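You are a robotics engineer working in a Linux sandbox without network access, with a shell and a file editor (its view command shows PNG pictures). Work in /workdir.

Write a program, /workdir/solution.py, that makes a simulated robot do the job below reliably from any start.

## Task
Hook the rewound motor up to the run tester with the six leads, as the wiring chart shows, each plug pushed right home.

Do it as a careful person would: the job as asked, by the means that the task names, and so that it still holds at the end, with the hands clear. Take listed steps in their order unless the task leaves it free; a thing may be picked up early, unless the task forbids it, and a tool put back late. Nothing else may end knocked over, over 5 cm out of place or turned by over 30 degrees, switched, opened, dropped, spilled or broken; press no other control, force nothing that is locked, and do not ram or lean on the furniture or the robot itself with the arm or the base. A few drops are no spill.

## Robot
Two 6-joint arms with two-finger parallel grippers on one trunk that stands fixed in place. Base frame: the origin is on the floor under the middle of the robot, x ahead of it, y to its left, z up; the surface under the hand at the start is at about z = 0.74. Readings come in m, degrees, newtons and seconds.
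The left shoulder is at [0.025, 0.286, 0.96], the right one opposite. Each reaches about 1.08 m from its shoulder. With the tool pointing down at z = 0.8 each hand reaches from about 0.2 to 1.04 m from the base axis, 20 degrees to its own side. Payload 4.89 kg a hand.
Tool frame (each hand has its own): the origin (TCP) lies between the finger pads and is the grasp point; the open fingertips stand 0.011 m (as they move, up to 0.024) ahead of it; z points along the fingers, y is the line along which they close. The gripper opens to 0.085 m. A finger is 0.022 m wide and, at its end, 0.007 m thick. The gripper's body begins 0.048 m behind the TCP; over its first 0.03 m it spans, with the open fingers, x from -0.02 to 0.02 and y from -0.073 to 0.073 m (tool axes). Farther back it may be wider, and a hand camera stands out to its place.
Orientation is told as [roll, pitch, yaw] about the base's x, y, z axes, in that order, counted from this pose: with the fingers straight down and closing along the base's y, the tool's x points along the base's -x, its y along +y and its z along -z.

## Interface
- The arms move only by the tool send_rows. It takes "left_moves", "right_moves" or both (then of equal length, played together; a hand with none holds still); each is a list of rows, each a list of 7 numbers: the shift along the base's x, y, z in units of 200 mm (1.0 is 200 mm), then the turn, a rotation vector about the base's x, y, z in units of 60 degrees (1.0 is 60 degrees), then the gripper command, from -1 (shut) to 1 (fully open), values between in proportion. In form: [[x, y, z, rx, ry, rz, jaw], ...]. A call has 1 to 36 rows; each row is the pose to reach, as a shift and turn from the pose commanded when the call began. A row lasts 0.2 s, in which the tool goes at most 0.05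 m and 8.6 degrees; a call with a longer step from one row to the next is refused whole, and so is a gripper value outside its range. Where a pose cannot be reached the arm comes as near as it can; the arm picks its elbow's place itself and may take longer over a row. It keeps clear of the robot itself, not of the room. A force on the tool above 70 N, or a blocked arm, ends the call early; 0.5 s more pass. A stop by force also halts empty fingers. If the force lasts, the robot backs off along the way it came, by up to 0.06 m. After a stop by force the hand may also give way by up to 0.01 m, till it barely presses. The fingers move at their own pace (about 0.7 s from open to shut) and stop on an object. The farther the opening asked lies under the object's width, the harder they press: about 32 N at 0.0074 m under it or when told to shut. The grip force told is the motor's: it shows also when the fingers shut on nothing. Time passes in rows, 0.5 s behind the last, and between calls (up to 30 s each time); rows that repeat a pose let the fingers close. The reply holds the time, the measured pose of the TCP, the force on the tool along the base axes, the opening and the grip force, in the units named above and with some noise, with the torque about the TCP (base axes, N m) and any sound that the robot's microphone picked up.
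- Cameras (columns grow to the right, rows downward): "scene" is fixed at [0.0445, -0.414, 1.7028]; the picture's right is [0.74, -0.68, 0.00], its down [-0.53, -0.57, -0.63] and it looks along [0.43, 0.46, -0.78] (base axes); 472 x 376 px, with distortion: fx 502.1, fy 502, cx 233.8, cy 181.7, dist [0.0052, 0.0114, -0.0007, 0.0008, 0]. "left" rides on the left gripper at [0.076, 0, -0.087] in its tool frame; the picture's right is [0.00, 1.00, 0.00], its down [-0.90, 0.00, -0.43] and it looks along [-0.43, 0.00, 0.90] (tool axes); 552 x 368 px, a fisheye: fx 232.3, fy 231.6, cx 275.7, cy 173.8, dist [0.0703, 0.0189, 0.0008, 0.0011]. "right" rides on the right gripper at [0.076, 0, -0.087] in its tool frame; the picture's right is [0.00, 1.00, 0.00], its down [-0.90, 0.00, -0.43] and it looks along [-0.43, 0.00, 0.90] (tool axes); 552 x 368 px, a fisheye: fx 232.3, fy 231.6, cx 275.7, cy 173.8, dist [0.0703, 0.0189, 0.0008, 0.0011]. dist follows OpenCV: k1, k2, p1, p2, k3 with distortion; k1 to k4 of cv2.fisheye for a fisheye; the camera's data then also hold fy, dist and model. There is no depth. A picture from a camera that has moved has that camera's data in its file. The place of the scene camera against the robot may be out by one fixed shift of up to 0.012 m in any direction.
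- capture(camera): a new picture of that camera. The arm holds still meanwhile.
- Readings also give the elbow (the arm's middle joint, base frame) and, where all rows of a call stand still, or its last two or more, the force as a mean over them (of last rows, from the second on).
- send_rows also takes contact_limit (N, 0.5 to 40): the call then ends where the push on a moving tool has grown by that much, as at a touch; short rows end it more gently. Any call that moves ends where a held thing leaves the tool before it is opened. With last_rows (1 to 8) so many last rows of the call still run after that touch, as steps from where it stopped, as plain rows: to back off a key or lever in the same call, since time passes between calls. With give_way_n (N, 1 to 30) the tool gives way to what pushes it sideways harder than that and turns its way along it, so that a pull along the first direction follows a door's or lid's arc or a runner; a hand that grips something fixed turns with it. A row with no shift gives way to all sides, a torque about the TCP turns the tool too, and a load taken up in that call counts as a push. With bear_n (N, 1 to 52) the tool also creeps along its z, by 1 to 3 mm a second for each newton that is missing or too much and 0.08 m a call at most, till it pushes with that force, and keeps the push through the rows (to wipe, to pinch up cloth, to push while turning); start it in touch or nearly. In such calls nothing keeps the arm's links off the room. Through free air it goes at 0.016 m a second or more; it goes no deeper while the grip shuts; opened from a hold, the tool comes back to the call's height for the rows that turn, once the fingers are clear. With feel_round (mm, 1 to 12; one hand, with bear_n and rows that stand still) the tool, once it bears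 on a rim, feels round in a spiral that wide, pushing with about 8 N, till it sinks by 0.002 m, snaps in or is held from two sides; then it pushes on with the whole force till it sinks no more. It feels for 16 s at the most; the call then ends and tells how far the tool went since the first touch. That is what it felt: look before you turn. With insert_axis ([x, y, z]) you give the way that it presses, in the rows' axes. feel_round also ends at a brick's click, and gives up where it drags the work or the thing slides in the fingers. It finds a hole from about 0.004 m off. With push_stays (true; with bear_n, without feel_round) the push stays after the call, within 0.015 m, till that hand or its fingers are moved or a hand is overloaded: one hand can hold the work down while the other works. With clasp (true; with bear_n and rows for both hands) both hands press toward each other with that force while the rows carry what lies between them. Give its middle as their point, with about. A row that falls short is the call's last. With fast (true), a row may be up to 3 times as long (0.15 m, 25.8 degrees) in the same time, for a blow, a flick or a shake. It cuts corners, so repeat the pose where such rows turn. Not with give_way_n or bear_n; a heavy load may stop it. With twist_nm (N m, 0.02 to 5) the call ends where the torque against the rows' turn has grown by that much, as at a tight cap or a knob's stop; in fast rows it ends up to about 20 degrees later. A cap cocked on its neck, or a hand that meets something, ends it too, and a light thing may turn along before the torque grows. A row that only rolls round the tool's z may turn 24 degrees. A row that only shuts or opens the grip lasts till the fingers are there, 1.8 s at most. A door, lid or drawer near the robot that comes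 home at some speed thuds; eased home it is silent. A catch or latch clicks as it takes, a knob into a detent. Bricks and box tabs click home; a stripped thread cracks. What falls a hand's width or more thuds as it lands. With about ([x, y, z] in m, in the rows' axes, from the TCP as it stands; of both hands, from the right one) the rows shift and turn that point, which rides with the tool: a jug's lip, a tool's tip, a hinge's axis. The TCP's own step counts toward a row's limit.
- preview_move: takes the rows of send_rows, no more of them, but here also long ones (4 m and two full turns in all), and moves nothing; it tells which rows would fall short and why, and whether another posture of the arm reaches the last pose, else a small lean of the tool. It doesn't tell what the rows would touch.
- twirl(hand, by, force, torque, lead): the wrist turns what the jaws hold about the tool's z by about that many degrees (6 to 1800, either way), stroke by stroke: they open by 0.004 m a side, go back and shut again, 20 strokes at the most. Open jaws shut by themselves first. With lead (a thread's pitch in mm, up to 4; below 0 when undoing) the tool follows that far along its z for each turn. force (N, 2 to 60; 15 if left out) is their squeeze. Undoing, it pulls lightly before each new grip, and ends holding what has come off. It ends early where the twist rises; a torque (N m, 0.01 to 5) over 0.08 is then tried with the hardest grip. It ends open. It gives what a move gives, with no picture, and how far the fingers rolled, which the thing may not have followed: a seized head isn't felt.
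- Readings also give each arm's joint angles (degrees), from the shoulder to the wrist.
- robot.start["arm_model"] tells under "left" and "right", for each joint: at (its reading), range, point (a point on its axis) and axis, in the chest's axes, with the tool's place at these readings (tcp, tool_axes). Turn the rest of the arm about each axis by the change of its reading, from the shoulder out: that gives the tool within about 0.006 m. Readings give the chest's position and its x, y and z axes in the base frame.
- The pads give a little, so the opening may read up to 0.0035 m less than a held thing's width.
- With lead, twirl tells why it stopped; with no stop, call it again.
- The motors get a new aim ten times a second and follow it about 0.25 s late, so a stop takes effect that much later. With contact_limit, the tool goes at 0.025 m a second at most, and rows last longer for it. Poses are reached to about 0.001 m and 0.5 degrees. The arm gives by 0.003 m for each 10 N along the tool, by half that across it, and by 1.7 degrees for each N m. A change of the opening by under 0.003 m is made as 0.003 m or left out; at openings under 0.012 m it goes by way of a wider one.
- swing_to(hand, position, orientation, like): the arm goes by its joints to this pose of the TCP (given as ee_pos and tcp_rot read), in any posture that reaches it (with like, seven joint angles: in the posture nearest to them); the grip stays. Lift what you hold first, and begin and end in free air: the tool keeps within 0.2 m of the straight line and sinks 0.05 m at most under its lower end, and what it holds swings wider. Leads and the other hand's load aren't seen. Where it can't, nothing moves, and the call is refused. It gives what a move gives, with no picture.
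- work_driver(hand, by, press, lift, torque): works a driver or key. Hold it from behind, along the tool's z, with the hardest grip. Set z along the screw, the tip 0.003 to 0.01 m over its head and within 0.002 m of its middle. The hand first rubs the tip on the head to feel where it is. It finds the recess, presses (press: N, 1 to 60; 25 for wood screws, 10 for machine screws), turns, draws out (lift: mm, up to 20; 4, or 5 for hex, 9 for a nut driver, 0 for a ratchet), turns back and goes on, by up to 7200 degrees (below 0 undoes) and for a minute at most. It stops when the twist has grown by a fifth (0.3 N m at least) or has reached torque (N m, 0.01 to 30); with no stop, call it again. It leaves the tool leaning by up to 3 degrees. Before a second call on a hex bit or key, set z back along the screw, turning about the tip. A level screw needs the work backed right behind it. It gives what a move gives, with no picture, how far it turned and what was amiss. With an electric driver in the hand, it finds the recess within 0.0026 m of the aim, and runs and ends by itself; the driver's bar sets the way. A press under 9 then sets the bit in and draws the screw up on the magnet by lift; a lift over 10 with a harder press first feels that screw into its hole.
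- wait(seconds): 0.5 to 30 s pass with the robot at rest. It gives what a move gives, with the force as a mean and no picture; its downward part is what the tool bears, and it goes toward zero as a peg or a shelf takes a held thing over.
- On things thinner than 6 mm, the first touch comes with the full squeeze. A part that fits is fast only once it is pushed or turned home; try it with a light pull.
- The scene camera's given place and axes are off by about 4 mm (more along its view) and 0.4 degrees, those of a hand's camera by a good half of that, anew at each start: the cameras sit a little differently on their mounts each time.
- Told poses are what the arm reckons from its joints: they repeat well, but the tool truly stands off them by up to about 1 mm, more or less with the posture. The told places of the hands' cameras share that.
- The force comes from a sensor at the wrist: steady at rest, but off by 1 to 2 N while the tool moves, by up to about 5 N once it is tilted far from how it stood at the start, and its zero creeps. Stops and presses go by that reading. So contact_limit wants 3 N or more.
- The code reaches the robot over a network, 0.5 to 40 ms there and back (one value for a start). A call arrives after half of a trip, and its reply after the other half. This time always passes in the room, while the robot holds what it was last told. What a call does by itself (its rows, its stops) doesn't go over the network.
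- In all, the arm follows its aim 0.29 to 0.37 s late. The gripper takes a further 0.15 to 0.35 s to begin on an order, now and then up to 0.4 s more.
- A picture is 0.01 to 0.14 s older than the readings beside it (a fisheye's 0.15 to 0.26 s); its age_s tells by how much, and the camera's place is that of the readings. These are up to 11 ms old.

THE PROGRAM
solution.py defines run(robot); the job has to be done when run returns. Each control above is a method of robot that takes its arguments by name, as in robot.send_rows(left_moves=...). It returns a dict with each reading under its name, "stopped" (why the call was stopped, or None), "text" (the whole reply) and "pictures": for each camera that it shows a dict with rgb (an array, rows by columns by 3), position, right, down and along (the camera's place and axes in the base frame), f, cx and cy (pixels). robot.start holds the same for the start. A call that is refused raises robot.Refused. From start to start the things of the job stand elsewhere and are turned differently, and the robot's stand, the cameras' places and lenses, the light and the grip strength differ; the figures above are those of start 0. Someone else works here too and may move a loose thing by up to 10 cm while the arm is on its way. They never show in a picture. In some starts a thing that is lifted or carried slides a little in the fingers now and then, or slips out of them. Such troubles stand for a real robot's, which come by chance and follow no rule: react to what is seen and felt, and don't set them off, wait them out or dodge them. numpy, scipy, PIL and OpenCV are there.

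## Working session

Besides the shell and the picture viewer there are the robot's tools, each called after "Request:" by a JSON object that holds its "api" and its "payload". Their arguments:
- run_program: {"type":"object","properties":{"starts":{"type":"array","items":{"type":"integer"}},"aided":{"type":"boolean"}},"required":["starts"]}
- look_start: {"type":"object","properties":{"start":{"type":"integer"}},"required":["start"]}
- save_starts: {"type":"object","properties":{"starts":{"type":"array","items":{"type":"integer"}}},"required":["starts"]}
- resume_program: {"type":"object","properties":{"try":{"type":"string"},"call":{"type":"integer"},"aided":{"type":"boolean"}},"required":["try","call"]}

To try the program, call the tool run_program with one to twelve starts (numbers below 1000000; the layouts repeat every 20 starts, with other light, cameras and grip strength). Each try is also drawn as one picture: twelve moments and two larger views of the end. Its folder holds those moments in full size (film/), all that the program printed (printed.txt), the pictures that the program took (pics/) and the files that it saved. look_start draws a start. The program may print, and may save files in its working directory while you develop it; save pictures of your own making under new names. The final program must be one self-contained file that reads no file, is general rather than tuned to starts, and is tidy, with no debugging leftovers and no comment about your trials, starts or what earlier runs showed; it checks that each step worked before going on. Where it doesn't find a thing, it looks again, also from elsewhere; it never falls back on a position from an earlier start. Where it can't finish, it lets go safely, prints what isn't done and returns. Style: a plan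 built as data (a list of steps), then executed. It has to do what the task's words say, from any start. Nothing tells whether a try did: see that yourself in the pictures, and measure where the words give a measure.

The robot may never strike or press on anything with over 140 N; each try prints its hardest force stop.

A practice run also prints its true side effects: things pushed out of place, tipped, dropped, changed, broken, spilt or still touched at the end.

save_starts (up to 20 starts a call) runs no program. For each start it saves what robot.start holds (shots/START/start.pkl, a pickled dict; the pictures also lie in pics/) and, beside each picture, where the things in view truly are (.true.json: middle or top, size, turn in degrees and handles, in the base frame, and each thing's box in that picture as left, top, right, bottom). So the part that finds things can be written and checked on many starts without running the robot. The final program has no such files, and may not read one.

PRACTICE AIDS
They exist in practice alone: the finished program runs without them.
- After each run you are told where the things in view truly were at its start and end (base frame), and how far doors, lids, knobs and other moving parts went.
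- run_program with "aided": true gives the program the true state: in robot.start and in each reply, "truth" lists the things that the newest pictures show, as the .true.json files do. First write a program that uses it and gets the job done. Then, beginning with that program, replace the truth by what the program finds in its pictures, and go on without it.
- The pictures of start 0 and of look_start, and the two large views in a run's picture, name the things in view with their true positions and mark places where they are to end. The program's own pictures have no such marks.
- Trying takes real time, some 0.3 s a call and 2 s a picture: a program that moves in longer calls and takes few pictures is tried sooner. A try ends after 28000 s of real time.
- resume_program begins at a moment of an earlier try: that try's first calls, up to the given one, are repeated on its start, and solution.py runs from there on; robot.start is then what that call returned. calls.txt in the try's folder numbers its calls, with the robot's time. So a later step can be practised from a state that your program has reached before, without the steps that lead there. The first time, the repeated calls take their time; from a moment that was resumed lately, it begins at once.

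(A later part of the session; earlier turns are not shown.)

```bash
cd /workdir; cat src/40_arm.py src/50_cell.py
```

```text
# ---------------------------------------------------------------- the arms

JOINTS = [0, 1, 3, 4, 5, 6]
TOOL_DOWN = np.diag([-1.0, 1.0, -1.0])
FULL_OPENING = 0.085
PARKING = {"left": (-10, -25, 62, 37, 130, 0), "right": (-58, -21, 92, 71, 90, -58)}
CAMERA = np.array([0.076, 0.0, -0.087])
FINGER_CORNER = np.array([-0.011, 0.0, 0.0235])
# Balls (x, y, z, radius) that cover the nearly shut gripper; the first FINGER_BALLS are its fingertips.
FINGER_BALLS = 4
GRIPPER = np.array(
    [(0, s * y, z, r) for y, z, r in ((0.008, 0.012, 0.012), (0.012, -0.010, 0.014), (0.026, -0.027, 0.015),
                                      (0.040, -0.044, 0.014), (0.053, -0.062, 0.015), (0.028, -0.072, 0.024))
     for s in (-1, 1)]
    + [(0, 0, -0.10, 0.04), (0, 0, -0.14, 0.04), (0, 0, -0.18, 0.043), (0, 0, -0.242, 0.06),
       (0.083, 0, -0.102, 0.028), (0.05, 0, -0.12, 0.015)])

Pose = namedtuple("Pose", "position rotation")


def shifted(pose, shift):
    return Pose(pose.position + shift, pose.rotation)


def yawed(rotation, degrees):
    return turn(np.radians(degrees) * UP) @ rotation


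class Kinematics:
    """One arm's joints, kept in the posture family that it starts in and away from its singular poses."""

    def __init__(self, start, side):
        model, chest = start["arm_model"][side], np.array(start["chest position"])
        self.home = np.radians(model["at"])[JOINTS]
        self.limits = np.radians(model["range"])[JOINTS]
        self.limits[2], self.limits[4] = np.radians((18, 158.5)), np.radians((18, 162))
        self.points = np.array(model["point"])[JOINTS] + chest
        self.axes = np.array([unit(model["axis"][j]) for j in JOINTS])
        self.tool = Pose(np.array(model["tcp"]) + chest,
                         Rotation.from_matrix(np.array(model["tool_axes"]).T).as_matrix())

    def forward(self, joints):
        """The tool's pose, and a point on and the direction of each joint's axis."""
        rotation, shift, points, axes = np.eye(3), np.zeros(3), np.empty((6, 3)), np.empty((6, 3))
        for i, change in enumerate(joints - self.home):
            points[i], axes[i] = rotation @ self.points[i] + shift, rotation @ self.axes[i]
            rotation = rotation @ turn(self.axes[i] * change)
            shift = points[i] - rotation @ self.points[i]
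        return Pose(rotation @ self.tool.position + shift, rotation @ self.tool.rotation), points, axes

    def inverse(self, pose, near=None):
        """The joints that reach the pose inside their ranges, or None."""
        joints = np.array(self.home if near is None else near)
        for _ in range(40):
            now, points, axes = self.forward(joints)
            error = np.r_[pose.position - now.position, 0.3 * cv2.Rodrigues(pose.rotation @ now.rotation.T)[0][:, 0]]
            if np.linalg.norm(error) < 2e-4:
                if near is None:
                    joints[5] = np.radians(wrap(np.degrees(joints[5])))
                return joints if self.slack(joints) > (3 if near is None else 0.5) else None
            jacobian = np.vstack([np.cross(axes, now.position - points).T, 0.3 * axes.T])
            change = np.linalg.solve(jacobian.T @ jacobian + 1e-4 * np.eye(6), jacobian.T @ error)
            joints += change * min(1, 0.5 / np.abs(change).max())
        return None

    def slack(self, joints):
        """How many degrees the tightest joint has left."""
        return np.degrees(np.minimum(joints - self.limits[:, 0], self.limits[:, 1] - joints).min())

    def outward(self, position):
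        """The level direction in which the arm points when its wrist is at the position."""
        offset = (self.tool.position - self.points[0]) @ self.axes[1] * np.sign(self.axes[1][1])
        reach = (position - self.points[0])[:2]
        return heading(bearing(reach) - np.degrees(np.arcsin(offset / max(np.linalg.norm(reach), 0.2))))

    def balls(self, joints):
        """Balls (x, y, z, radius) that cover the gripper and the arm."""
        pose, points, axes = self.forward(joints)
        gripper = np.column_stack([pose.position + GRIPPER[:, :3] @ pose.rotation.T, GRIPPER[:, 3]])
        upper_end = points[2] + axes[1] * ((points[1] - points[2]) @ axes[1])
        links = [(points[1], upper_end, 0.07, 5), (points[2], points[3], 0.06, 7), (points[3], points[4], 0.06, 3)]
        return np.vstack([gripper] + [np.column_stack([np.linspace(a, b, n), np.full(n, radius)])
                                      for a, b, radius, n in links])


class Hand:
    """One arm: what it was last told and what it last read."""

    def __init__(self, robot, side):
        self.side, self.arm = side, Kinematics(robot.start, side)
        self.parking = self.arm.forward(np.radians(PARKING[side]))[0]
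        self.parked = self.arm.balls(np.radians(PARKING[side]))
        self.mount = np.zeros(6)
        self.hold, self.lead, self.way_back = None, None, []
        self.read(robot.start)
        self.idle = self.force
        self.pose, self.jaw = self.measured, 2 * min(self.opening / FULL_OPENING, 1) - 1

    def read(self, reply):
        side = self.side
        rotation = Rotation.from_euler("xyz", reply[side + "_tcp_rot"], degrees=True).as_matrix() @ TOOL_DOWN
        self.measured = Pose(np.array(reply[side + "_ee_pos"]), rotation)
        self.joints = np.radians(reply[side + "_joint angles"])[JOINTS]
        self.force = np.array(reply[side + "_ft_force"])
        self.opening = reply[side + "_opening"]

    def set_opening(self, opening):
        self.jaw = 2 * opening / FULL_OPENING - 1

    def rows(self, poses):
        """The rows of one call along the poses; they end short of half a turn."""
        rows = [[*((pose.position - self.pose.position) / 0.2).tolist(),
                 *(np.degrees(turn_between(self.pose.rotation, pose.rotation)) / 60).tolist(), float(self.jaw)]
                for pose in poses]
        return list(takewhile(lambda row: np.linalg.norm(row[3:6]) < 2.8, rows))

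    def holding(self):
        return bool(self.hold) and self.hold.widths[0] < self.opening < self.hold.widths[1]

    def tip(self):
        return self.measured.position + self.measured.rotation @ self.hold.tip


def between(a, b, share):
    return Pose(a.position + (b.position - a.position) * share,
                turn(turn_between(a.rotation, b.rotation) * share) @ a.rotation)


def paced(poses, step=0.04, angle=8.0):
    """Evenly spaced rows along a line of poses, none longer than step metres or angle degrees."""
    marks = np.cumsum([0] + [max(np.linalg.norm(b.position - a.position) / step,
                                 np.degrees(np.linalg.norm(turn_between(a.rotation, b.rotation))) / angle, 1e-6)
                             for a, b in zip(poses, poses[1:])])
    places = np.interp(np.linspace(0, marks[-1], int(np.ceil(marks[-1])) + 1)[1:], marks, np.arange(len(poses)))
    firsts = np.minimum(places.astype(int), len(poses) - 2)
    return [between(poses[i], poses[i + 1], place - i) for i, place in zip(firsts, places)]


def turning(points, first, last, yaw):
    """Poses along the points that go from the first orientation to the last by way of that yaw."""
    marks = np.cumsum([0, *(np.linalg.norm(np.diff(points, axis=0), axis=1) + 1e-6)])
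    rest = turn_between(first, yawed(last, -yaw))
    places = np.union1d(marks, np.linspace(0, marks[-1], 13))
    return [Pose(np.array([np.interp(place, marks, axis) for axis in np.transpose(points)]),
                 yawed(turn(rest * place / marks[-1]) @ first, yaw * place / marks[-1])) for place in places]


def facing(azimuth, tilt):
    """The tool leaning tilt degrees from straight down, its fingers and its camera towards the azimuth."""
    ahead, tilt = heading(azimuth), np.radians(tilt)
    return tool_frame(ahead * np.sin(tilt) - UP * np.cos(tilt), ahead)


def viewpoint(target, distance, rotation):
    """The pose from which the hand's camera sees the target in the part of the picture free of fingers."""
    return Pose(target - rotation @ (CAMERA + distance * np.array([-0.21, 0, 0.98])), rotation)


class Hold:
    """How a plug sits in the fingers: their tilt, and their lowest corner's place behind its front and over its foot."""

    def __init__(self, tilt, back, lift=0.0007, widths=(0.0085, 0.0135)):
        self.tilt, self.back, self.lift, self.widths = tilt, back, lift, widths
        self.pin = np.array([np.cos(np.radians(tilt)), 0, np.sin(np.radians(tilt))])
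        self.under = np.array([-self.pin[2], 0, self.pin[0]])
        self.tip = FINGER_CORNER - (PLUG_RADIUS - lift) * self.under + (back + PIN) * self.pin

    def from_behind(self):
        """The hold on the plug's tail, with the fingers' front corners just behind its body."""
        ahead, _, above = -2 * FINGER_CORNER[0] * self.pin
        return Hold(self.tilt, BODY + 0.002 + ahead, PLUG_RADIUS - 0.001 - above, (0.0042, 0.0085))

    def lying(self, plug, skew=0.0, aside=0.0):
        """The tool's pose, fingertips on the bench, about a lying plug."""
        rotation = facing(plug.azimuth + skew, self.tilt)
        spot = plug.centre + (BODY / 2 - self.back) * heading(plug.azimuth) + aside * rotation[:, 1]
        return Pose(np.r_[spot[:2], TABLE] - rotation @ FINGER_CORNER, rotation)

    def azimuth(self, rotation):
        """The way the pin points, or would point if it were pitched up level."""
        return bearing(rotation @ (self.pin - self.under))

    def entering(self, device, socket, spin, depth=0.0):
        """The tool's pose, spun about the pin by spin degrees, with the pin that deep in the socket."""
        upright = device.axes[:, 0] if abs(device.inward[2]) > 0.5 else -UP
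        under = turn(np.radians(spin) * device.inward) @ upright
        rotation = tool_frame(self.pin[2] * device.inward + self.pin[0] * under, device.inward)
        return Pose(device.socket(socket) + depth * device.inward - rotation @ self.tip, rotation)

# ---------------------------------------------------------------- moving about the bench

TRUNK_RADIUS = 0.13
BASE_RADIUS = 0.15      # how near the wrist may come to the axis that the arm swings about


class Setback(Exception):
    """A step did not work this time."""


class Cell:
    """Both hands, what is known to stand on the bench, and safe moves among it."""

    def __init__(self, robot):
        self.robot = robot
        self.hands = {side: Hand(robot, side) for side in ("left", "right")}
        self.devices = {}
        self.plugged = set()
        self.snapped = False

    def other(self, hand):
        return self.hands["right" if hand.side == "left" else "left"]

    def middle(self):
        return np.mean([device.origin for device in self.devices.values()], axis=0)

    def look(self, hand):
        return View(self.robot.capture(camera=hand.side)["pictures"][hand.side], hand.mount)

    def play(self, paths, **options):
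        """Send each hand along its rows of poses, in as many calls as that takes; returns the last reply."""
        count, first = max(len(path) for path in paths.values()), 0
        while first < count:
            parts = {hand: [path[min(i, len(path) - 1)] for i in range(first, min(first + 36, count))]
                     for hand, path in paths.items()}
            rows = {hand: hand.rows(part) for hand, part in parts.items()}
            size = min(len(hand_rows) for hand_rows in rows.values())
            reply = self.robot.send_rows(**{hand.side + "_moves": rows[hand][:size] for hand in rows}, **options)
            self.snapped |= "snap" in reply["text"]
            for hand in self.hands.values():
                hand.read(reply)
            short = reply["stopped"] or "bear_n" in options or "as far as the arm can" in reply["text"]
            for hand, part in parts.items():
                hand.pose = hand.measured if short else part[size - 1]
            first = count if short else first + size
        return reply

    def move(self, hand, *poses, step=0.04, rest=0, **options):
        """Move straight through the poses and stay there for rest more rows."""
        return self.play({hand: paced([hand.pose, *poses], step) + [poses[-1]] * rest}, **options)

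    def set_fingers(self, hand, opening):
        hand.set_opening(opening)
        return self.play({hand: [hand.pose]})

    def clearance(self, hand, joints, others=None, fingers=True, cords=False):
        """The least gap between the arm and the room, the devices, the plugs in them and the other arm's balls."""
        balls = hand.arm.balls(joints)
        centres, radii = balls[:, :3], balls[:, 3]
        gaps = [centres[FINGER_BALLS:, 2] - radii[FINGER_BALLS:] - TABLE,
                (np.hypot(centres[:, 0], centres[:, 1]) - radii - TRUNK_RADIUS)[:len(GRIPPER)],
                np.linalg.norm((centres[-1:] - hand.arm.points[0])[:, :2], axis=1) - BASE_RADIUS]
        others = self.other(hand).parked if others is None else others
        gaps.append((np.linalg.norm(centres[:, None] - others[:, :3], axis=2) - others[:, 3]).min(1) - radii - 0.02)
        if len(self.devices) == len(MODELS):
            x, y, z = (centres - self.middle()).T
            chart = np.column_stack([0.17 + 0.25 * np.maximum(z - 0.1, 0) - x, np.abs(y) - 0.28, z - 0.48])
            gaps += [np.linalg.norm(np.maximum(chart, 0), axis=1) - radii, 0.675 - y - radii, 0.45 - x - radii]
        if not fingers:
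            centres, radii = centres[FINGER_BALLS:], radii[FINGER_BALLS:]
        elif hand.hold:
            tool = hand.arm.forward(joints)[0]
            centres, radii = np.vstack([centres, tool.position + tool.rotation @ hand.hold.tip]), np.r_[radii, 0.008]
        gaps += [device.distance(centres) - radii for device in self.devices.values()]
        for name, socket in self.plugged:
            device = self.devices[name]
            for out, radius in [(0.008, 0.007), (0.022, 0.007), (0.034, 0.005)] + [(0.055, 0.025)] * cords:
                gaps.append(np.linalg.norm(centres - device.socket(socket) + out * device.inward, axis=1)
                            - radii - radius)
        return min(gap.min() for gap in gaps)

    def room_at(self, hand, *poses, **options):
        """The least clearance at a few poses close together; minus one where one of them is out of reach."""
        joints, room = None, np.inf
        for pose in poses:
            joints = hand.arm.inverse(pose, joints)
            if joints is None or hand.arm.slack(joints) < 3.5:
                return -1.0
            room = min(room, self.clearance(hand, joints, **options))
        return room

    def clearest(self, hand, lines):
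        """The first line of poses that keeps clear of everything, or else one that only brushes past cords."""
        other = self.other(hand)
        others, best, best_gap = other.arm.balls(other.joints), None, -np.inf
        for line in lines:
            gaps, joints = [self.clearance(hand, hand.joints, others, cords=True)], hand.joints
            for pose in line:
                joints = hand.arm.inverse(pose, joints)
                if joints is None:
                    break
                gaps.append(self.clearance(hand, joints, others, cords=True))
            else:
                wanted = np.full(len(gaps), 0.015)
                wanted[:4] = np.minimum(wanted[:4], gaps[0] - 0.002)
                wanted[-4:] = np.minimum(wanted[-4:], gaps[-1] - 0.002)
                gap = min(gaps - wanted)
                if gap >= 0:
                    return line
                if gap > best_gap:
                    best, best_gap = line, gap
        if best_gap < -0.014:
            raise Setback("there is no clear way for the %s hand" % hand.side)
        return best

    def routes(self, hand, goal, height):
        """Lines of poses to the goal that cross at that height or more, drawn in where the arm is stretched."""
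        start, first, last = hand.pose, hand.joints, hand.arm.inverse(goal)
        if last is None:
            return
        shares = np.linspace(0, 1, 13)
        rotations = [hand.arm.forward(first + (last - first) * share)[0].rotation for share in shares]
        rotations[0], rotations[-1] = start.rotation, goal.rotation
        for slant, (rise, bow) in product((0, 0.7), ((0, 0), (0.04, 0), (0.02, 0.06), (0.08, 0), (0.08, 0.08), (0.13, 0),
                                                     (0.13, 0.12), (0.2, 0), (0.2, 0.12), (0.28, 0.06), (0.1, -0.08))):
            a, b = (p + max(height + rise - p[2], 0) * (UP - slant * hand.arm.outward(p))
                    for p in (start.position, goal.position))
            crossing = [Pose(a + (b - a) * share + np.sin(np.pi * share) * np.array([-bow, 0, rise / 2]), rotation)
                        for share, rotation in zip(shares, rotations)]
            yield [between(start, crossing[0], 0.5), *crossing, between(crossing[-1], goal, 0.5), goal]

    def travel(self, goals, height=TABLE + 0.1, rest=2):
        """Take each hand to its goal by a clear route."""
        paths = {hand: paced([hand.pose, *self.clearest(hand, self.routes(hand, goal, height))]) + [goal] * rest
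                 for hand, goal in goals.items()}
        reply = self.play(paths)
        for hand, goal in goals.items():
            if reply["stopped"] or np.linalg.norm(hand.measured.position - goal.position) > 0.01:
                raise Setback("the %s hand did not arrive" % hand.side)
            if rest:
                hand.pose = hand.measured

    def park(self, hand):
        if np.linalg.norm(hand.pose.position - hand.parking.position) > 0.02:
            self.travel({hand: hand.parking}, height=TABLE + 0.25, rest=0)
```

```bash
cd /workdir; cat src/60_job.py
```

```text
# ---------------------------------------------------------------- handling the leads

GRIP_BACK = 0.020       # how far behind its front a plug is taken
STANDOFF = 0.035        # how far before its socket a pin stops for a last look
HANG = 0.58             # the height of the hand from which a lead hangs clear of the bench
SPAN = 0.44             # how far from one plug the other may lie with the cord still slack
SNAG = 6.5              # the rise in pull, in newtons, that tells of a caught cord
AWKWARD = 2.5           # the cost of a grasp from which the plug is first moved to a better place
SKEWS = (0, 10, -10, 20, -20, 30, -30, 40, -40)
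GIVE = 0.00042          # metres that arm and pads yield for each newton along the pin
# For each device: how the fingers may lean on the plug and the hand be spun about the pin, best first; from where
# the hand comes to the socket; and which way it leaves.
Entry = namedtuple("Entry", "tilts spins approach retreat")
ENTRIES = {
    "tester": Entry({45: 0, 55: 0.4, 35: 0.8, 28: 1.2, 21: 1.8}, (10, 20, 0, 30, -10, 40, -20, 50, -30, 60, -40, -50),
                    (-0.02, -0.02, 0.07), (-0.02, 0, 0.07)),
    "motor": Entry({55: 0, 45: 1.2}, (15, 0, 30, -15, -30, -45, -60, -75, -90), (-0.01, -0.06, 0.04), (-0.04, 0, 0.06)),
}

# A way to hold a plug for its socket, with the last joint's angle there; and a way to take a lying plug so.
Option = namedtuple("Option", "cost hold spin roll")
Grasp = namedtuple("Grasp", "cost plug option skew opening pose")


class Job(Bench):
    """The right hand plugs the leads in; the left one holds the tester and fetches what lies too far off."""

    def __init__(self, robot):
        super().__init__(robot)
        self.worker, self.helper = self.hands["right"], self.hands["left"]
        self.braced = self.doubted = False
        self.failed_grasps = []
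        self.failed_entries = Counter()
        self.troubles = Counter()
        self.aim = dict.fromkeys(MODELS, 0.0)

    # ------------------------------------------------------------ choosing

    def options(self, name, socket):
        """For each lean of the fingers, the best way for the working hand to enter the socket."""
        hand, device, entry, options = self.worker, self.devices[name], ENTRIES[name], []
        for tilt, tilt_cost in entry.tilts.items():
            hold, ways = Hold(tilt, GRIP_BACK), []
            for rank, spin in enumerate(entry.spins):
                before = hold.entering(device, socket, spin, -STANDOFF)
                poses = [hold.entering(device, socket, spin, PIN), hold.from_behind().entering(device, socket, spin, PIN),
                         before, shifted(before, entry.approach)]
                room = self.room_at(hand, *poses, shifted(poses[1], entry.retreat), fingers=False)
                if room > 0:
                    joints = [hand.arm.inverse(pose) for pose in poses]
                    cost = tilt_cost + 0.15 * rank + 100 * max(0.012 - room, 0) + 0.7 * self.failed_entries[socket, tilt]
                    ways.append(Option(cost + max(9 - min(map(hand.arm.slack, joints)), 0) / 3, hold, spin, joints[0][5]))
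            options += sorted(ways, key=lambda way: way.cost)[:1]
        if not options:
            raise Setback("the socket is out of reach")
        return options

    def best_grasp(self, hand, plugs, options, flat=None, skews=SKEWS):
        """The best way for the hand to take one of the plugs, or None."""
        best = None
        for skew, option, plug in product(skews, options, plugs):
            cost, opening = option.cost + (skew / 25) ** 2, NARROW + 0.0003 * abs(skew)
            if best and cost >= best.cost:
                continue
            clutter, aside = flat.clutter(plug, option.hold, skew, opening) if flat else (0, 0)
            pose = option.hold.lying(plug, skew, aside)
            room = self.room_at(hand, pose, shifted(pose, 0.06 * UP))
            if room < 0.003:
                continue
            joints = hand.arm.inverse(pose)
            cost += abs(joints[5] - option.roll) / 6 + max(22 - hand.arm.slack(joints), 0) / 6
            cost += 120 * max(0.014 - room, 0) + 8 * clutter + max(52 - np.degrees(joints[2]), 0) / 6
            cost += sum(2 for failed in self.failed_grasps if len(paced([failed, pose], 0.006, 7)) == 1)
            if not best or cost < best.cost:
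                best = Grasp(cost, plug, option, skew, opening, pose)
        return best

    def free_spot(self, lead, xs, ys, best):
        """The spot of that range where a plug of the lead would lie free and handy, its pin to the right."""
        free, hold = self.free_bench(lead), Hold(max(ENTRIES["motor"].tilts), GRIP_BACK)
        outlet = self.devices["tester"].socket(LEADS[lead].tester)

        def cost(offset):
            spot = self.middle() + (*offset, PLUG_RADIUS)
            gap = GROUND.read(free, spot + np.outer((-0.01, 0.02), heading(90))).min()
            room = self.room_at(self.worker, hold.lying(Plug(None, spot, -90, 1)))
            return (max(0.05 - gap, 0) + 2 * max(np.linalg.norm(spot - outlet) - SPAN, 0) + max(0.03 - room, 0)
                    + 0.15 * np.linalg.norm(np.subtract(offset, best)) + max(0.42 - spot[0], 0) * (spot[1] < -0.3))

        offset = min(product(np.arange(*xs, 0.015), np.arange(*ys, 0.015)), key=cost)
        log("spot", np.array(offset), round(cost(offset), 3))
        return Plug(LEADS[lead].colour, self.middle() + (*offset, PLUG_RADIUS), -90, 0.76)

    def right_spot(self, lead):
        return self.free_spot(lead, (-0.175, -0.07), (-0.49, -0.39), (-0.13, -0.45))

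    def front_spot(self, lead):
        return self.free_spot(lead, (-0.215, -0.16), (-0.05, 0.09), (-0.2, 0.04))

    def aloft(self, position, roll):
        """A pose for carrying a plug level, with the wrist turned well to the side of its stop that roll lies on."""
        hand = self.worker
        return Pose(position, facing(bearing(hand.arm.outward(position)) + 22 * np.sign(roll), min(hand.hold.tilt, 36)))

    def dips(self, hand):
        """Lines of poses that lift a plug off the bench and tip its pin down, so that crossing cords slide off."""
        start, azimuth = hand.pose, hand.hold.azimuth(hand.pose.rotation)
        for dip, out in product((33, 17, 0), (0, 0.025)):
            yield [shifted(start, 0.02 * UP), Pose(start.position + (-out, 0, 0.06), facing(azimuth, hand.hold.tilt - dip))]

    def hoists(self, over, roll):
        """Lines of poses that lift the lead till it hangs free and then take it to over."""
        hand, start = self.worker, self.worker.pose
        for pull, straight, extra in product((0, 0.06, 0.12, 0.2, 0.3), (0.19, 0.08), (0, 360, -360)):
            inwards = pull * unit((over - start.position) * (1, 1, 0))
            top = self.aloft(np.r_[start.position[:2], over[2]] + inwards, roll)
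            yaw = wrap(hand.hold.azimuth(top.rotation) - hand.hold.azimuth(start.rotation)) + extra
            if abs(yaw) < 340:
                yield [*turning([start.position + straight * UP + inwards / 3, top.position],
                                start.rotation, top.rotation, yaw),
                       *(self.aloft(top.position + (over - top.position) * share, roll) for share in (0.25, 0.5, 0.75, 1))]

    def descents(self, way, roll, goal):
        """Lines of poses that set the hanging plug down and draw its cord out along the way to the goal."""
        hand = self.worker
        down, drawn = (self.aloft(hand.pose.position + shift, roll) for shift in (-0.06 * UP, 0.06 * way - 0.09 * UP))
        for power, bow in product((1, 3, 0.5), (0, 0.04, 0.08)):
            line = []
            for share in np.linspace(0, 1, 9):
                position = drawn.position + (goal.position - drawn.position) * share + np.sin(np.pi * share) * bow * heading(0)
                line.append(between(self.aloft(position, roll), Pose(position, goal.rotation), share ** power))
            yield [down, *line]

    def arches(self, hand, lead, goal):
        """Lines of poses that take a plug from the bench round the front of the tester to the goal over the motor."""
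        start, hold = hand.pose, hand.hold
        outlet, motor = self.devices["tester"].socket(LEADS[lead].tester), self.devices["motor"]
        azimuth = hold.azimuth(goal.rotation)
        level = facing(azimuth, hold.tilt)
        clockwise = (azimuth - hold.azimuth(start.rotation) - 90) % 360 - 270
        for rise, out, yaw in product((0, 0.03, -0.03), (0, 0.05, -0.05), (clockwise, clockwise + 360, clockwise - 360)):
            lifted = start.position + 0.1 * UP
            front = outlet + (-0.17 - out, -0.03, 0.29 + rise)
            beside = motor.origin + (-0.10 - out, -0.14, 0.32 + rise)
            if abs(yaw) < 330:
                yield [between(start, shifted(start, 0.1 * UP), 0.5), *turning([lifted, front], start.rotation, level, yaw),
                       *turning([front, beside], level, goal.rotation, 0), shifted(goal, ENTRIES["motor"].approach), goal]

    def bracing_pose(self, socket, busy):
        """The helping hand's pose on the tester's top, clear of the working hand at the busy poses."""
        hand, tester = self.helper, self.devices["tester"]
        others = np.vstack([self.worker.arm.balls(self.worker.arm.inverse(pose)) for pose in busy])
        _, _, _, _, top = tester.model.boxes[0]
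        ways = []
        for lean, x, aside, azimuth in product((0, 12, 24, 34), (0.07, 0.095), (0, 0.03, 0.06), (120, 90, 150, 60)):
            spot = tester.point(x, 0.5 * tester.model.sockets[socket][1] + aside, top)
            rotation = turn(np.radians(lean) * np.cross(hand.arm.outward(spot), UP)) @ facing(azimuth, 0)
            pose = Pose(spot - rotation[:, 2] * FINGER_CORNER[2], rotation)
            cost = lean / 20 + 15 * aside + 10 * (x - 0.07)
            if not ways or cost < min(way[0] for way in ways):
                room = self.room_at(hand, pose, shifted(pose, 0.06 * UP), others=others, fingers=False, cords=True)
                if room > -0.012:
                    cost += max(20 - hand.arm.slack(hand.arm.inverse(pose)), 0) / 15
                    ways.append((cost + 150 * max(0.012 - room, 0), pose))
        if not ways:
            raise Setback("the tester cannot be held")
        log("brace cost", round(min(way[0] for way in ways), 2))
        return min(ways, key=lambda way: way[0])[1]

    # ------------------------------------------------------------ taking up, carrying and putting down

    def lower(self, hand, pose):
        """Lower the fingertips until they touch; returns how far above the pose that was."""
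        self.move(hand, shifted(pose, 0.016 * UP), step=0.02, rest=1)
        self.move(hand, shifted(pose, -0.006 * UP), step=0.003, contact_limit=4)
        return hand.measured.position[2] - pose.position[2]

    def rise(self, hand):
        self.move(hand, shifted(hand.pose, 0.06 * UP), step=0.02, rest=1)
        hand.pose = hand.measured

    def close_grasp(self, hand, lead, options, limit):
        """The best way to take a plug of the lead as a close look shows it; None if its cost is over the limit."""
        limit -= 1.2 * self.troubles[lead]
        grasp = self.best_grasp(hand, self.loose[lead], options)
        for _ in range(3):
            log("far cost", hand.side, grasp and round(grasp.cost - grasp.option.cost, 2))
            if not grasp or grasp.cost - grasp.option.cost > limit:
                return None
            expected = self.last_seen[lead] = grasp.plug.centre
            flat = self.inspect(hand, expected, grasp.plug.azimuth + grasp.skew)
            grasp = self.best_grasp(hand, self.note_plugs(lead, flat), options, flat)
            if grasp and np.linalg.norm(grasp.plug.centre - expected) < 0.06:
                log("grasp", hand.side, round(grasp.cost, 2), grasp.plug.centre[:2], round(grasp.plug.azimuth), "tilt", grasp.option.hold.tilt,
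                    "spin", grasp.option.spin, "skew", grasp.skew, flat.clutter(grasp.plug, grasp.option.hold, grasp.skew, grasp.opening))
                return grasp if grasp.cost - grasp.option.cost < limit + 2.5 else None
            grasp = grasp or self.best_grasp(hand, self.loose[lead], options)
        return None

    def pick(self, hand, lead, grasp):
        """Lower the fingers to the bench round a plug or a cord and shut them on it."""
        self.failed_grasps.append(grasp.pose)
        hand.set_opening(grasp.opening)
        self.travel({hand: shifted(grasp.pose, 0.06 * UP)}, rest=1)
        height = self.lower(hand, grasp.pose)
        log("touch", round(height * 1000, 1))
        if height > 0.003:
            self.set_fingers(hand, grasp.opening - 0.0055)
            height = self.lower(hand, grasp.pose)
            log("touch", round(height * 1000, 1))
        hand.hold, hand.lead = grasp.option.hold, lead
        if height < 0.0035:
            self.move(hand, shifted(hand.pose, 0.0008 * UP))
            self.set_fingers(hand, 0)
        if height >= 0.0035 or not hand.holding():
            self.let_go(hand)
            self.rise(hand)
            raise Setback("the fingers did not get the lead")
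        self.failed_grasps.pop()
        hand.way_back, hand.idle = [hand.pose], hand.force
        self.loose[lead] = [plug for plug in self.loose[lead] if plug is not grasp.plug]
        self.lying[LEADS[lead].colour][:] = False
        self.look(hand)

    def carry(self, hand, line, stretch=3, step=0.033, rest=0):
        """Follow the line with a lead, a stretch of rows at a time, as long as it stays held and its cord is free."""
        rows = paced([hand.pose, *line], step) + [line[-1]] * rest
        for first in range(0, len(rows), stretch):
            pull, part = hand.force, rows[first:first + stretch]
            reply = self.play({hand: part})
            if not hand.holding() or "left the tool" in reply["text"]:
                raise Setback("the lead slipped out of the fingers")
            if reply["stopped"] or max(np.linalg.norm(hand.force - pull), np.linalg.norm(hand.force - hand.idle) / 2.5) > SNAG:
                raise Setback("the cord is caught")
            if np.linalg.norm(hand.measured.position - part[-1].position) > 0.012:
                raise Setback("the %s hand did not arrive" % hand.side)
            hand.way_back += part

    def put_down(self, hand, pose):
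        """Lay the held plug on the bench at the pose and let go of it."""
        self.lower(hand, pose)
        self.move(hand, shifted(hand.pose, 0.001 * UP))
        azimuth = hand.hold.azimuth(hand.pose.rotation)
        centre = hand.tip() - (PIN + BODY / 2) * heading(azimuth)
        self.loose[hand.lead].insert(0, Plug(LEADS[hand.lead].colour, np.r_[centre[:2], GROUND.z], azimuth, 0.76))
        self.let_go(hand)
        self.rise(hand)

    def let_go(self, hand):
        self.last_seen[hand.lead] = hand.tip()
        self.set_fingers(hand, NARROW)
        hand.hold = None

    def bring_out(self, lead):
        """With either hand, move a plug of the lead to the open bench; returns False if no plug can be taken."""
        offers = []
        for hand in self.hands.values():
            place = self.right_spot(lead) if hand is self.worker and self.plugged_ends(lead) else self.front_spot(lead)
            holds = [Hold(tilt, GRIP_BACK) for tilt in (35, 20, 5, 50)]
            options = [Option(0.2 * rank, hold, 0, hand.arm.inverse(hold.lying(place))[5])
                       for rank, hold in enumerate(holds) if self.room_at(hand, hold.lying(place)) > 0]
            grasp = self.best_grasp(hand, self.loose[lead], options)
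            offers += [(grasp.cost, hand, place, options)] if grasp else []
        if not offers:
            return False
        _, hand, place, options = min(offers, key=lambda offer: offer[0])
        grasp = self.close_grasp(hand, lead, options, AWKWARD + 2.4)
        if not grasp:
            return False
        self.pick(hand, lead, grasp)
        self.loose[lead] = []
        goal = hand.hold.lying(place)
        self.carry(hand, self.clearest(hand, self.dips(hand)))
        self.carry(hand, self.clearest(hand, self.routes(hand, shifted(goal, 0.05 * UP), TABLE + 0.12)))
        self.put_down(hand, goal)
        return True

    def cord_grasp(self, lead):
        """A hand and a way for it to take the lead by a bare stretch of its cord."""
        options = [Option(tilt / 20, Hold(tilt, BODY / 2, widths=(0.001, 0.0135)), 0, 0) for tilt in (4, 20)]
        outlets = [(self.devices["tester"].socket(LEADS[lead].tester), 0.14)] if self.plugged_ends(lead) else []
        tried = [(pose.position, 0.02) for pose in self.failed_grasps]
        for _ in range(5):
            spot = self.bare_cord(lead, outlets + tried)
            if spot is None:
                break
            tried.append((spot, 0.05))
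            viewer = self.viewer(spot, 180)
            if viewer:
                flat = self.inspect(viewer, spot, 180)
                cords = [cord._replace(azimuth=cord.azimuth + half) for cord in flat.cords(LEADS[lead].colour)
                         if np.linalg.norm(cord.centre - spot) < 0.06 for half in (0, 180)][:12]
                for hand in (self.worker, self.helper):
                    grasp = self.best_grasp(hand, cords, options, flat, skews=(0, 25, -25, 50, -50))
                    log("cord", hand.side, spot, len(cords), grasp and (round(grasp.cost, 2), grasp.skew, grasp.plug))
                    if grasp and grasp.cost < 7:
                        self.park(self.other(hand))
                        return hand, grasp
        raise Setback("no part of the lead can be taken")

    def tow(self, lead):
        """Take the lead by its cord and draw it out, so that a plug comes to lie on the open bench."""
        hand, grasp = self.cord_grasp(lead)
        self.pick(hand, lead, grasp)
        self.loose[lead] = []
        place = self.right_spot(lead) if hand is self.worker else self.front_spot(lead)
        if hand is self.worker and not self.plugged_ends(lead):
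            roll = hand.joints[5]
            self.lay_out(lead, roll, self.aloft(self.middle() + (-0.17, -0.1, 0.1), roll))
        else:
            way = bearing(place.centre - hand.pose.position)
            rotation = yawed(hand.pose.rotation, np.clip(wrap(way + 180 - hand.hold.azimuth(hand.pose.rotation)), -20, 20))
            line = self.clearest(hand, self.routes(hand, Pose(place.centre + 0.08 * UP, rotation), TABLE + 0.1))
            if self.play({hand: paced([hand.pose, *line], 0.01)}, contact_limit=5)["stopped"]:
                self.move(hand, shifted(hand.pose, -0.03 * heading(way)), step=0.02)
        below = Pose(np.r_[hand.pose.position[:2], grasp.pose.position[2]], hand.pose.rotation)
        if self.room_at(hand, below, cords=True) > 0:
            self.put_down(hand, below)
        else:
            self.let_go(hand)

    def lay_out(self, lead, roll, goal):
        """Hang the lead from the hand, lay its free end down on the right, and go on to the goal."""
        hand, place = self.worker, self.right_spot(lead)
        way = unit((goal.position - place.centre) * (1, 1, 0))
        self.carry(hand, self.clearest(hand, self.dips(hand)))
        line = self.clearest(hand, self.hoists(place.centre - 0.04 * way + (HANG - PLUG_RADIUS) * UP, roll))
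        self.loose[lead] = []
        self.carry(hand, line[:-4])
        self.carry(hand, line[-4:], stretch=36, step=0.025, rest=6)
        self.robot.capture(camera="scene")
        self.carry(hand, self.clearest(hand, self.descents(way, roll, goal)), stretch=36, step=0.03, rest=1)
        self.loose[lead] = [place]

    def resting_pose(self, roll):
        """Where the plug held before the tester could be put down."""
        hand = self.worker
        poses = (hand.hold.lying(Plug(None, hand.tip() + (-out, -0.03, 0), side * np.sign(roll), 1))
                 for out in (0.04, 0.01) for side in (60, 90, 30))
        return max(poses, key=lambda pose: min(self.room_at(hand, pose, shifted(pose, 0.06 * UP)), 0.02))

    # ------------------------------------------------------------ plugging in

    def brace(self, socket, busy):
        """Hold the tester down with the helping hand."""
        hand, pose = self.helper, self.bracing_pose(socket, busy)
        hand.set_opening(0)
        self.travel({hand: shifted(pose, 0.06 * UP)}, height=TABLE + 0.26, rest=1)
        self.braced = True
        height = self.lower(hand, pose)
        log("brace touch", round(height * 1000, 1))
        if not -0.005 < height < 0.012:
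            raise Setback("the tester's top is not where it should be")
        self.play({hand: [hand.pose] * 4}, bear_n=40, push_stays=True, insert_axis=(-UP).tolist())

    def unbrace(self):
        if self.braced:
            self.braced = False
            self.rise(self.helper)
            self.helper.set_opening(NARROW)

    def depth(self, name, socket):
        device = self.devices[name]
        return (self.worker.tip() - device.socket(socket)) @ device.inward

    def press(self, name, socket, force):
        """Push the pin on, a little at a time, until the plug snaps home or the push reaches that force."""
        hand, inward = self.worker, self.devices[name].inward
        for _ in range(16):
            missing = force - (hand.idle - hand.force) @ inward
            log("   tip", ((hand.tip() - self.devices[name].socket(socket)) @ self.devices[name].axes * 1000).round(1), round(force - missing, 1))
            if self.snapped or missing < 1.5 or self.depth(name, socket) > PIN + 0.004 + 0.0002 * force:
                break
            self.play({hand: [shifted(hand.pose, min(0.0035, GIVE * missing + 0.0004) * inward)]})
        self.play({hand: [hand.measured]})

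    def regrip(self, hold):
        """Let go of a plug that sticks in its socket and take it again with that hold."""
        hand = self.worker
        self.set_fingers(hand, 0.018)
        self.move(hand, shifted(hand.pose, hand.pose.rotation @ (hand.hold.tip - hold.tip)), step=0.01, rest=1)
        hand.hold = hold
        self.set_fingers(hand, 0)

    def start_pin(self, name, socket, spin):
        """Feel for the hole and push the pin part of the way in; returns whether it is in the hole."""
        hand, device = self.worker, self.devices[name]
        across = device.face_axes[0]
        self.snapped = False
        self.move(hand, shifted(hand.hold.entering(device, socket, spin, -0.005), self.aim[name] * across), step=0.012, rest=2)
        hand.idle = hand.force
        self.look(hand)
        reply = self.play({hand: [hand.pose] * 2}, bear_n=10, feel_round=5, insert_axis=device.inward.tolist())
        sank = "sank" in reply["text"]
        if sank:
            self.aim[name] += 0.5 * (np.clip((hand.tip() - device.socket(socket)) @ across, -0.002, 0.002) - self.aim[name])
        if sank or self.depth(name, socket) > 0.007:
            self.press(name, socket, 15)
        return self.snapped or (0.005 if sank else 0.009) < self.depth(name, socket) < PIN + 0.008

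    def drive_home(self, name, socket):
        """Push a started plug home from behind its body; failing that, take it by its body again."""
        hand = self.worker
        body, tail = hand.hold, hand.hold.from_behind()
        for _ in range(3):
            self.regrip(tail)
            if hand.holding():
                self.press(name, socket, 48)
                break
            change = 0.004 if hand.opening > tail.widths[0] else -0.004
            tail = Hold(tail.tilt, tail.back + change, tail.lift, tail.widths)
        if not self.snapped:
            self.regrip(body)

    def insert(self, name, socket, spin):
        """Push the held plug home and let go of it, or draw it back out."""
        hand, device = self.worker, self.devices[name]
        if self.start_pin(name, socket, spin) and not self.snapped:
            self.drive_home(name, socket)
        if not self.snapped:
            self.look(hand)
            self.move(hand, shifted(hand.pose, -0.03 * device.inward), step=0.006)
            raise Setback("the plug did not go home")
        self.plugged.add((name, socket))
        self.let_go(hand)
        self.move(hand, shifted(hand.pose, ENTRIES[name].retreat), step=0.02, rest=1)
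        hand.pose = hand.measured
        self.look(hand)

    def take(self, lead, name, socket):
        """Take a loose plug of the lead in a hold that suits the socket, after moving it to a better place if need be."""
        options = self.options(name, socket)
        for _ in range(4):
            found = self.loose[lead] or self.search(lead)
            grasp = self.close_grasp(self.worker, lead, options, AWKWARD)
            if grasp:
                self.pick(self.worker, lead, grasp)
                self.failed_entries[socket, grasp.option.hold.tilt] += 1
                return grasp.option
            if self.loose[lead] or not found:
                log("BRING OUT")
                if not self.bring_out(lead):
                    log("TOW")
                    self.tow(lead)
                self.troubles[lead] = 0
        raise Setback("no plug of the lead can be taken")

    def plug_tester(self, lead):
        """Push one plug of the lead home in the tester, and leave the other lying handy on the right."""
        hand, socket = self.worker, LEADS[lead].tester
        if ("tester", socket) in self.plugged:
            return
        doubted, self.doubted = self.doubted, False
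        if doubted:
            self.check(hand, "tester")
        _, hold, spin, roll = self.take(lead, "tester", socket)

        def at(depth):
            return hold.entering(self.devices["tester"], socket, spin, depth)

        self.lay_out(lead, roll, shifted(at(-STANDOFF), ENTRIES["tester"].approach))
        rest = self.resting_pose(roll)
        hand.way_back = [rest, shifted(rest, 0.05 * UP), hand.pose]
        if not self.correct(hand, "tester") and not doubted:
            self.doubted = True
            raise Setback("the tester is not where it was")
        self.carry(hand, [at(-STANDOFF)], stretch=36, step=0.025)
        self.brace(socket, [at(-STANDOFF), at(PIN)])
        hand.pose = hand.measured
        self.correct(hand, "tester")
        self.insert("tester", socket, spin)
        self.troubles[lead] = 0
        self.unbrace()

    def plug_motor(self, lead):
        """Take the lead's other plug round to the motor and push it home there."""
        hand, socket = self.worker, LEADS[lead].motor
        if ("motor", socket) in self.plugged:
            return
        if not self.plugged_ends(lead):
            raise Setback("its other end is not in the tester")
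        self.check(self.helper, "motor")
        _, hold, spin, _ = self.take(lead, "motor", socket)
        before = hold.entering(self.devices["motor"], socket, spin, -STANDOFF)
        self.carry(hand, self.clearest(hand, self.arches(hand, lead, before)), rest=2)
        hand.pose = hand.measured
        self.insert("motor", socket, spin)

    def recover(self, *leads):
        """After a setback: take the helping hand off the tester, and take any held plug back and put it down."""
        self.troubles.update(leads)
        self.unbrace()
        for hand in self.hands.values():
            if hand.holding():
                self.move(hand, *hand.way_back[:0:-1], shifted(hand.way_back[0], 0.016 * UP), step=0.03)
            if hand.holding():
                self.put_down(hand, hand.way_back[0])
            elif hand.hold:
                self.let_go(hand)
                self.rise(hand)

    def withdraw(self):
        for hand in self.hands.values():
            self.park(hand)
```

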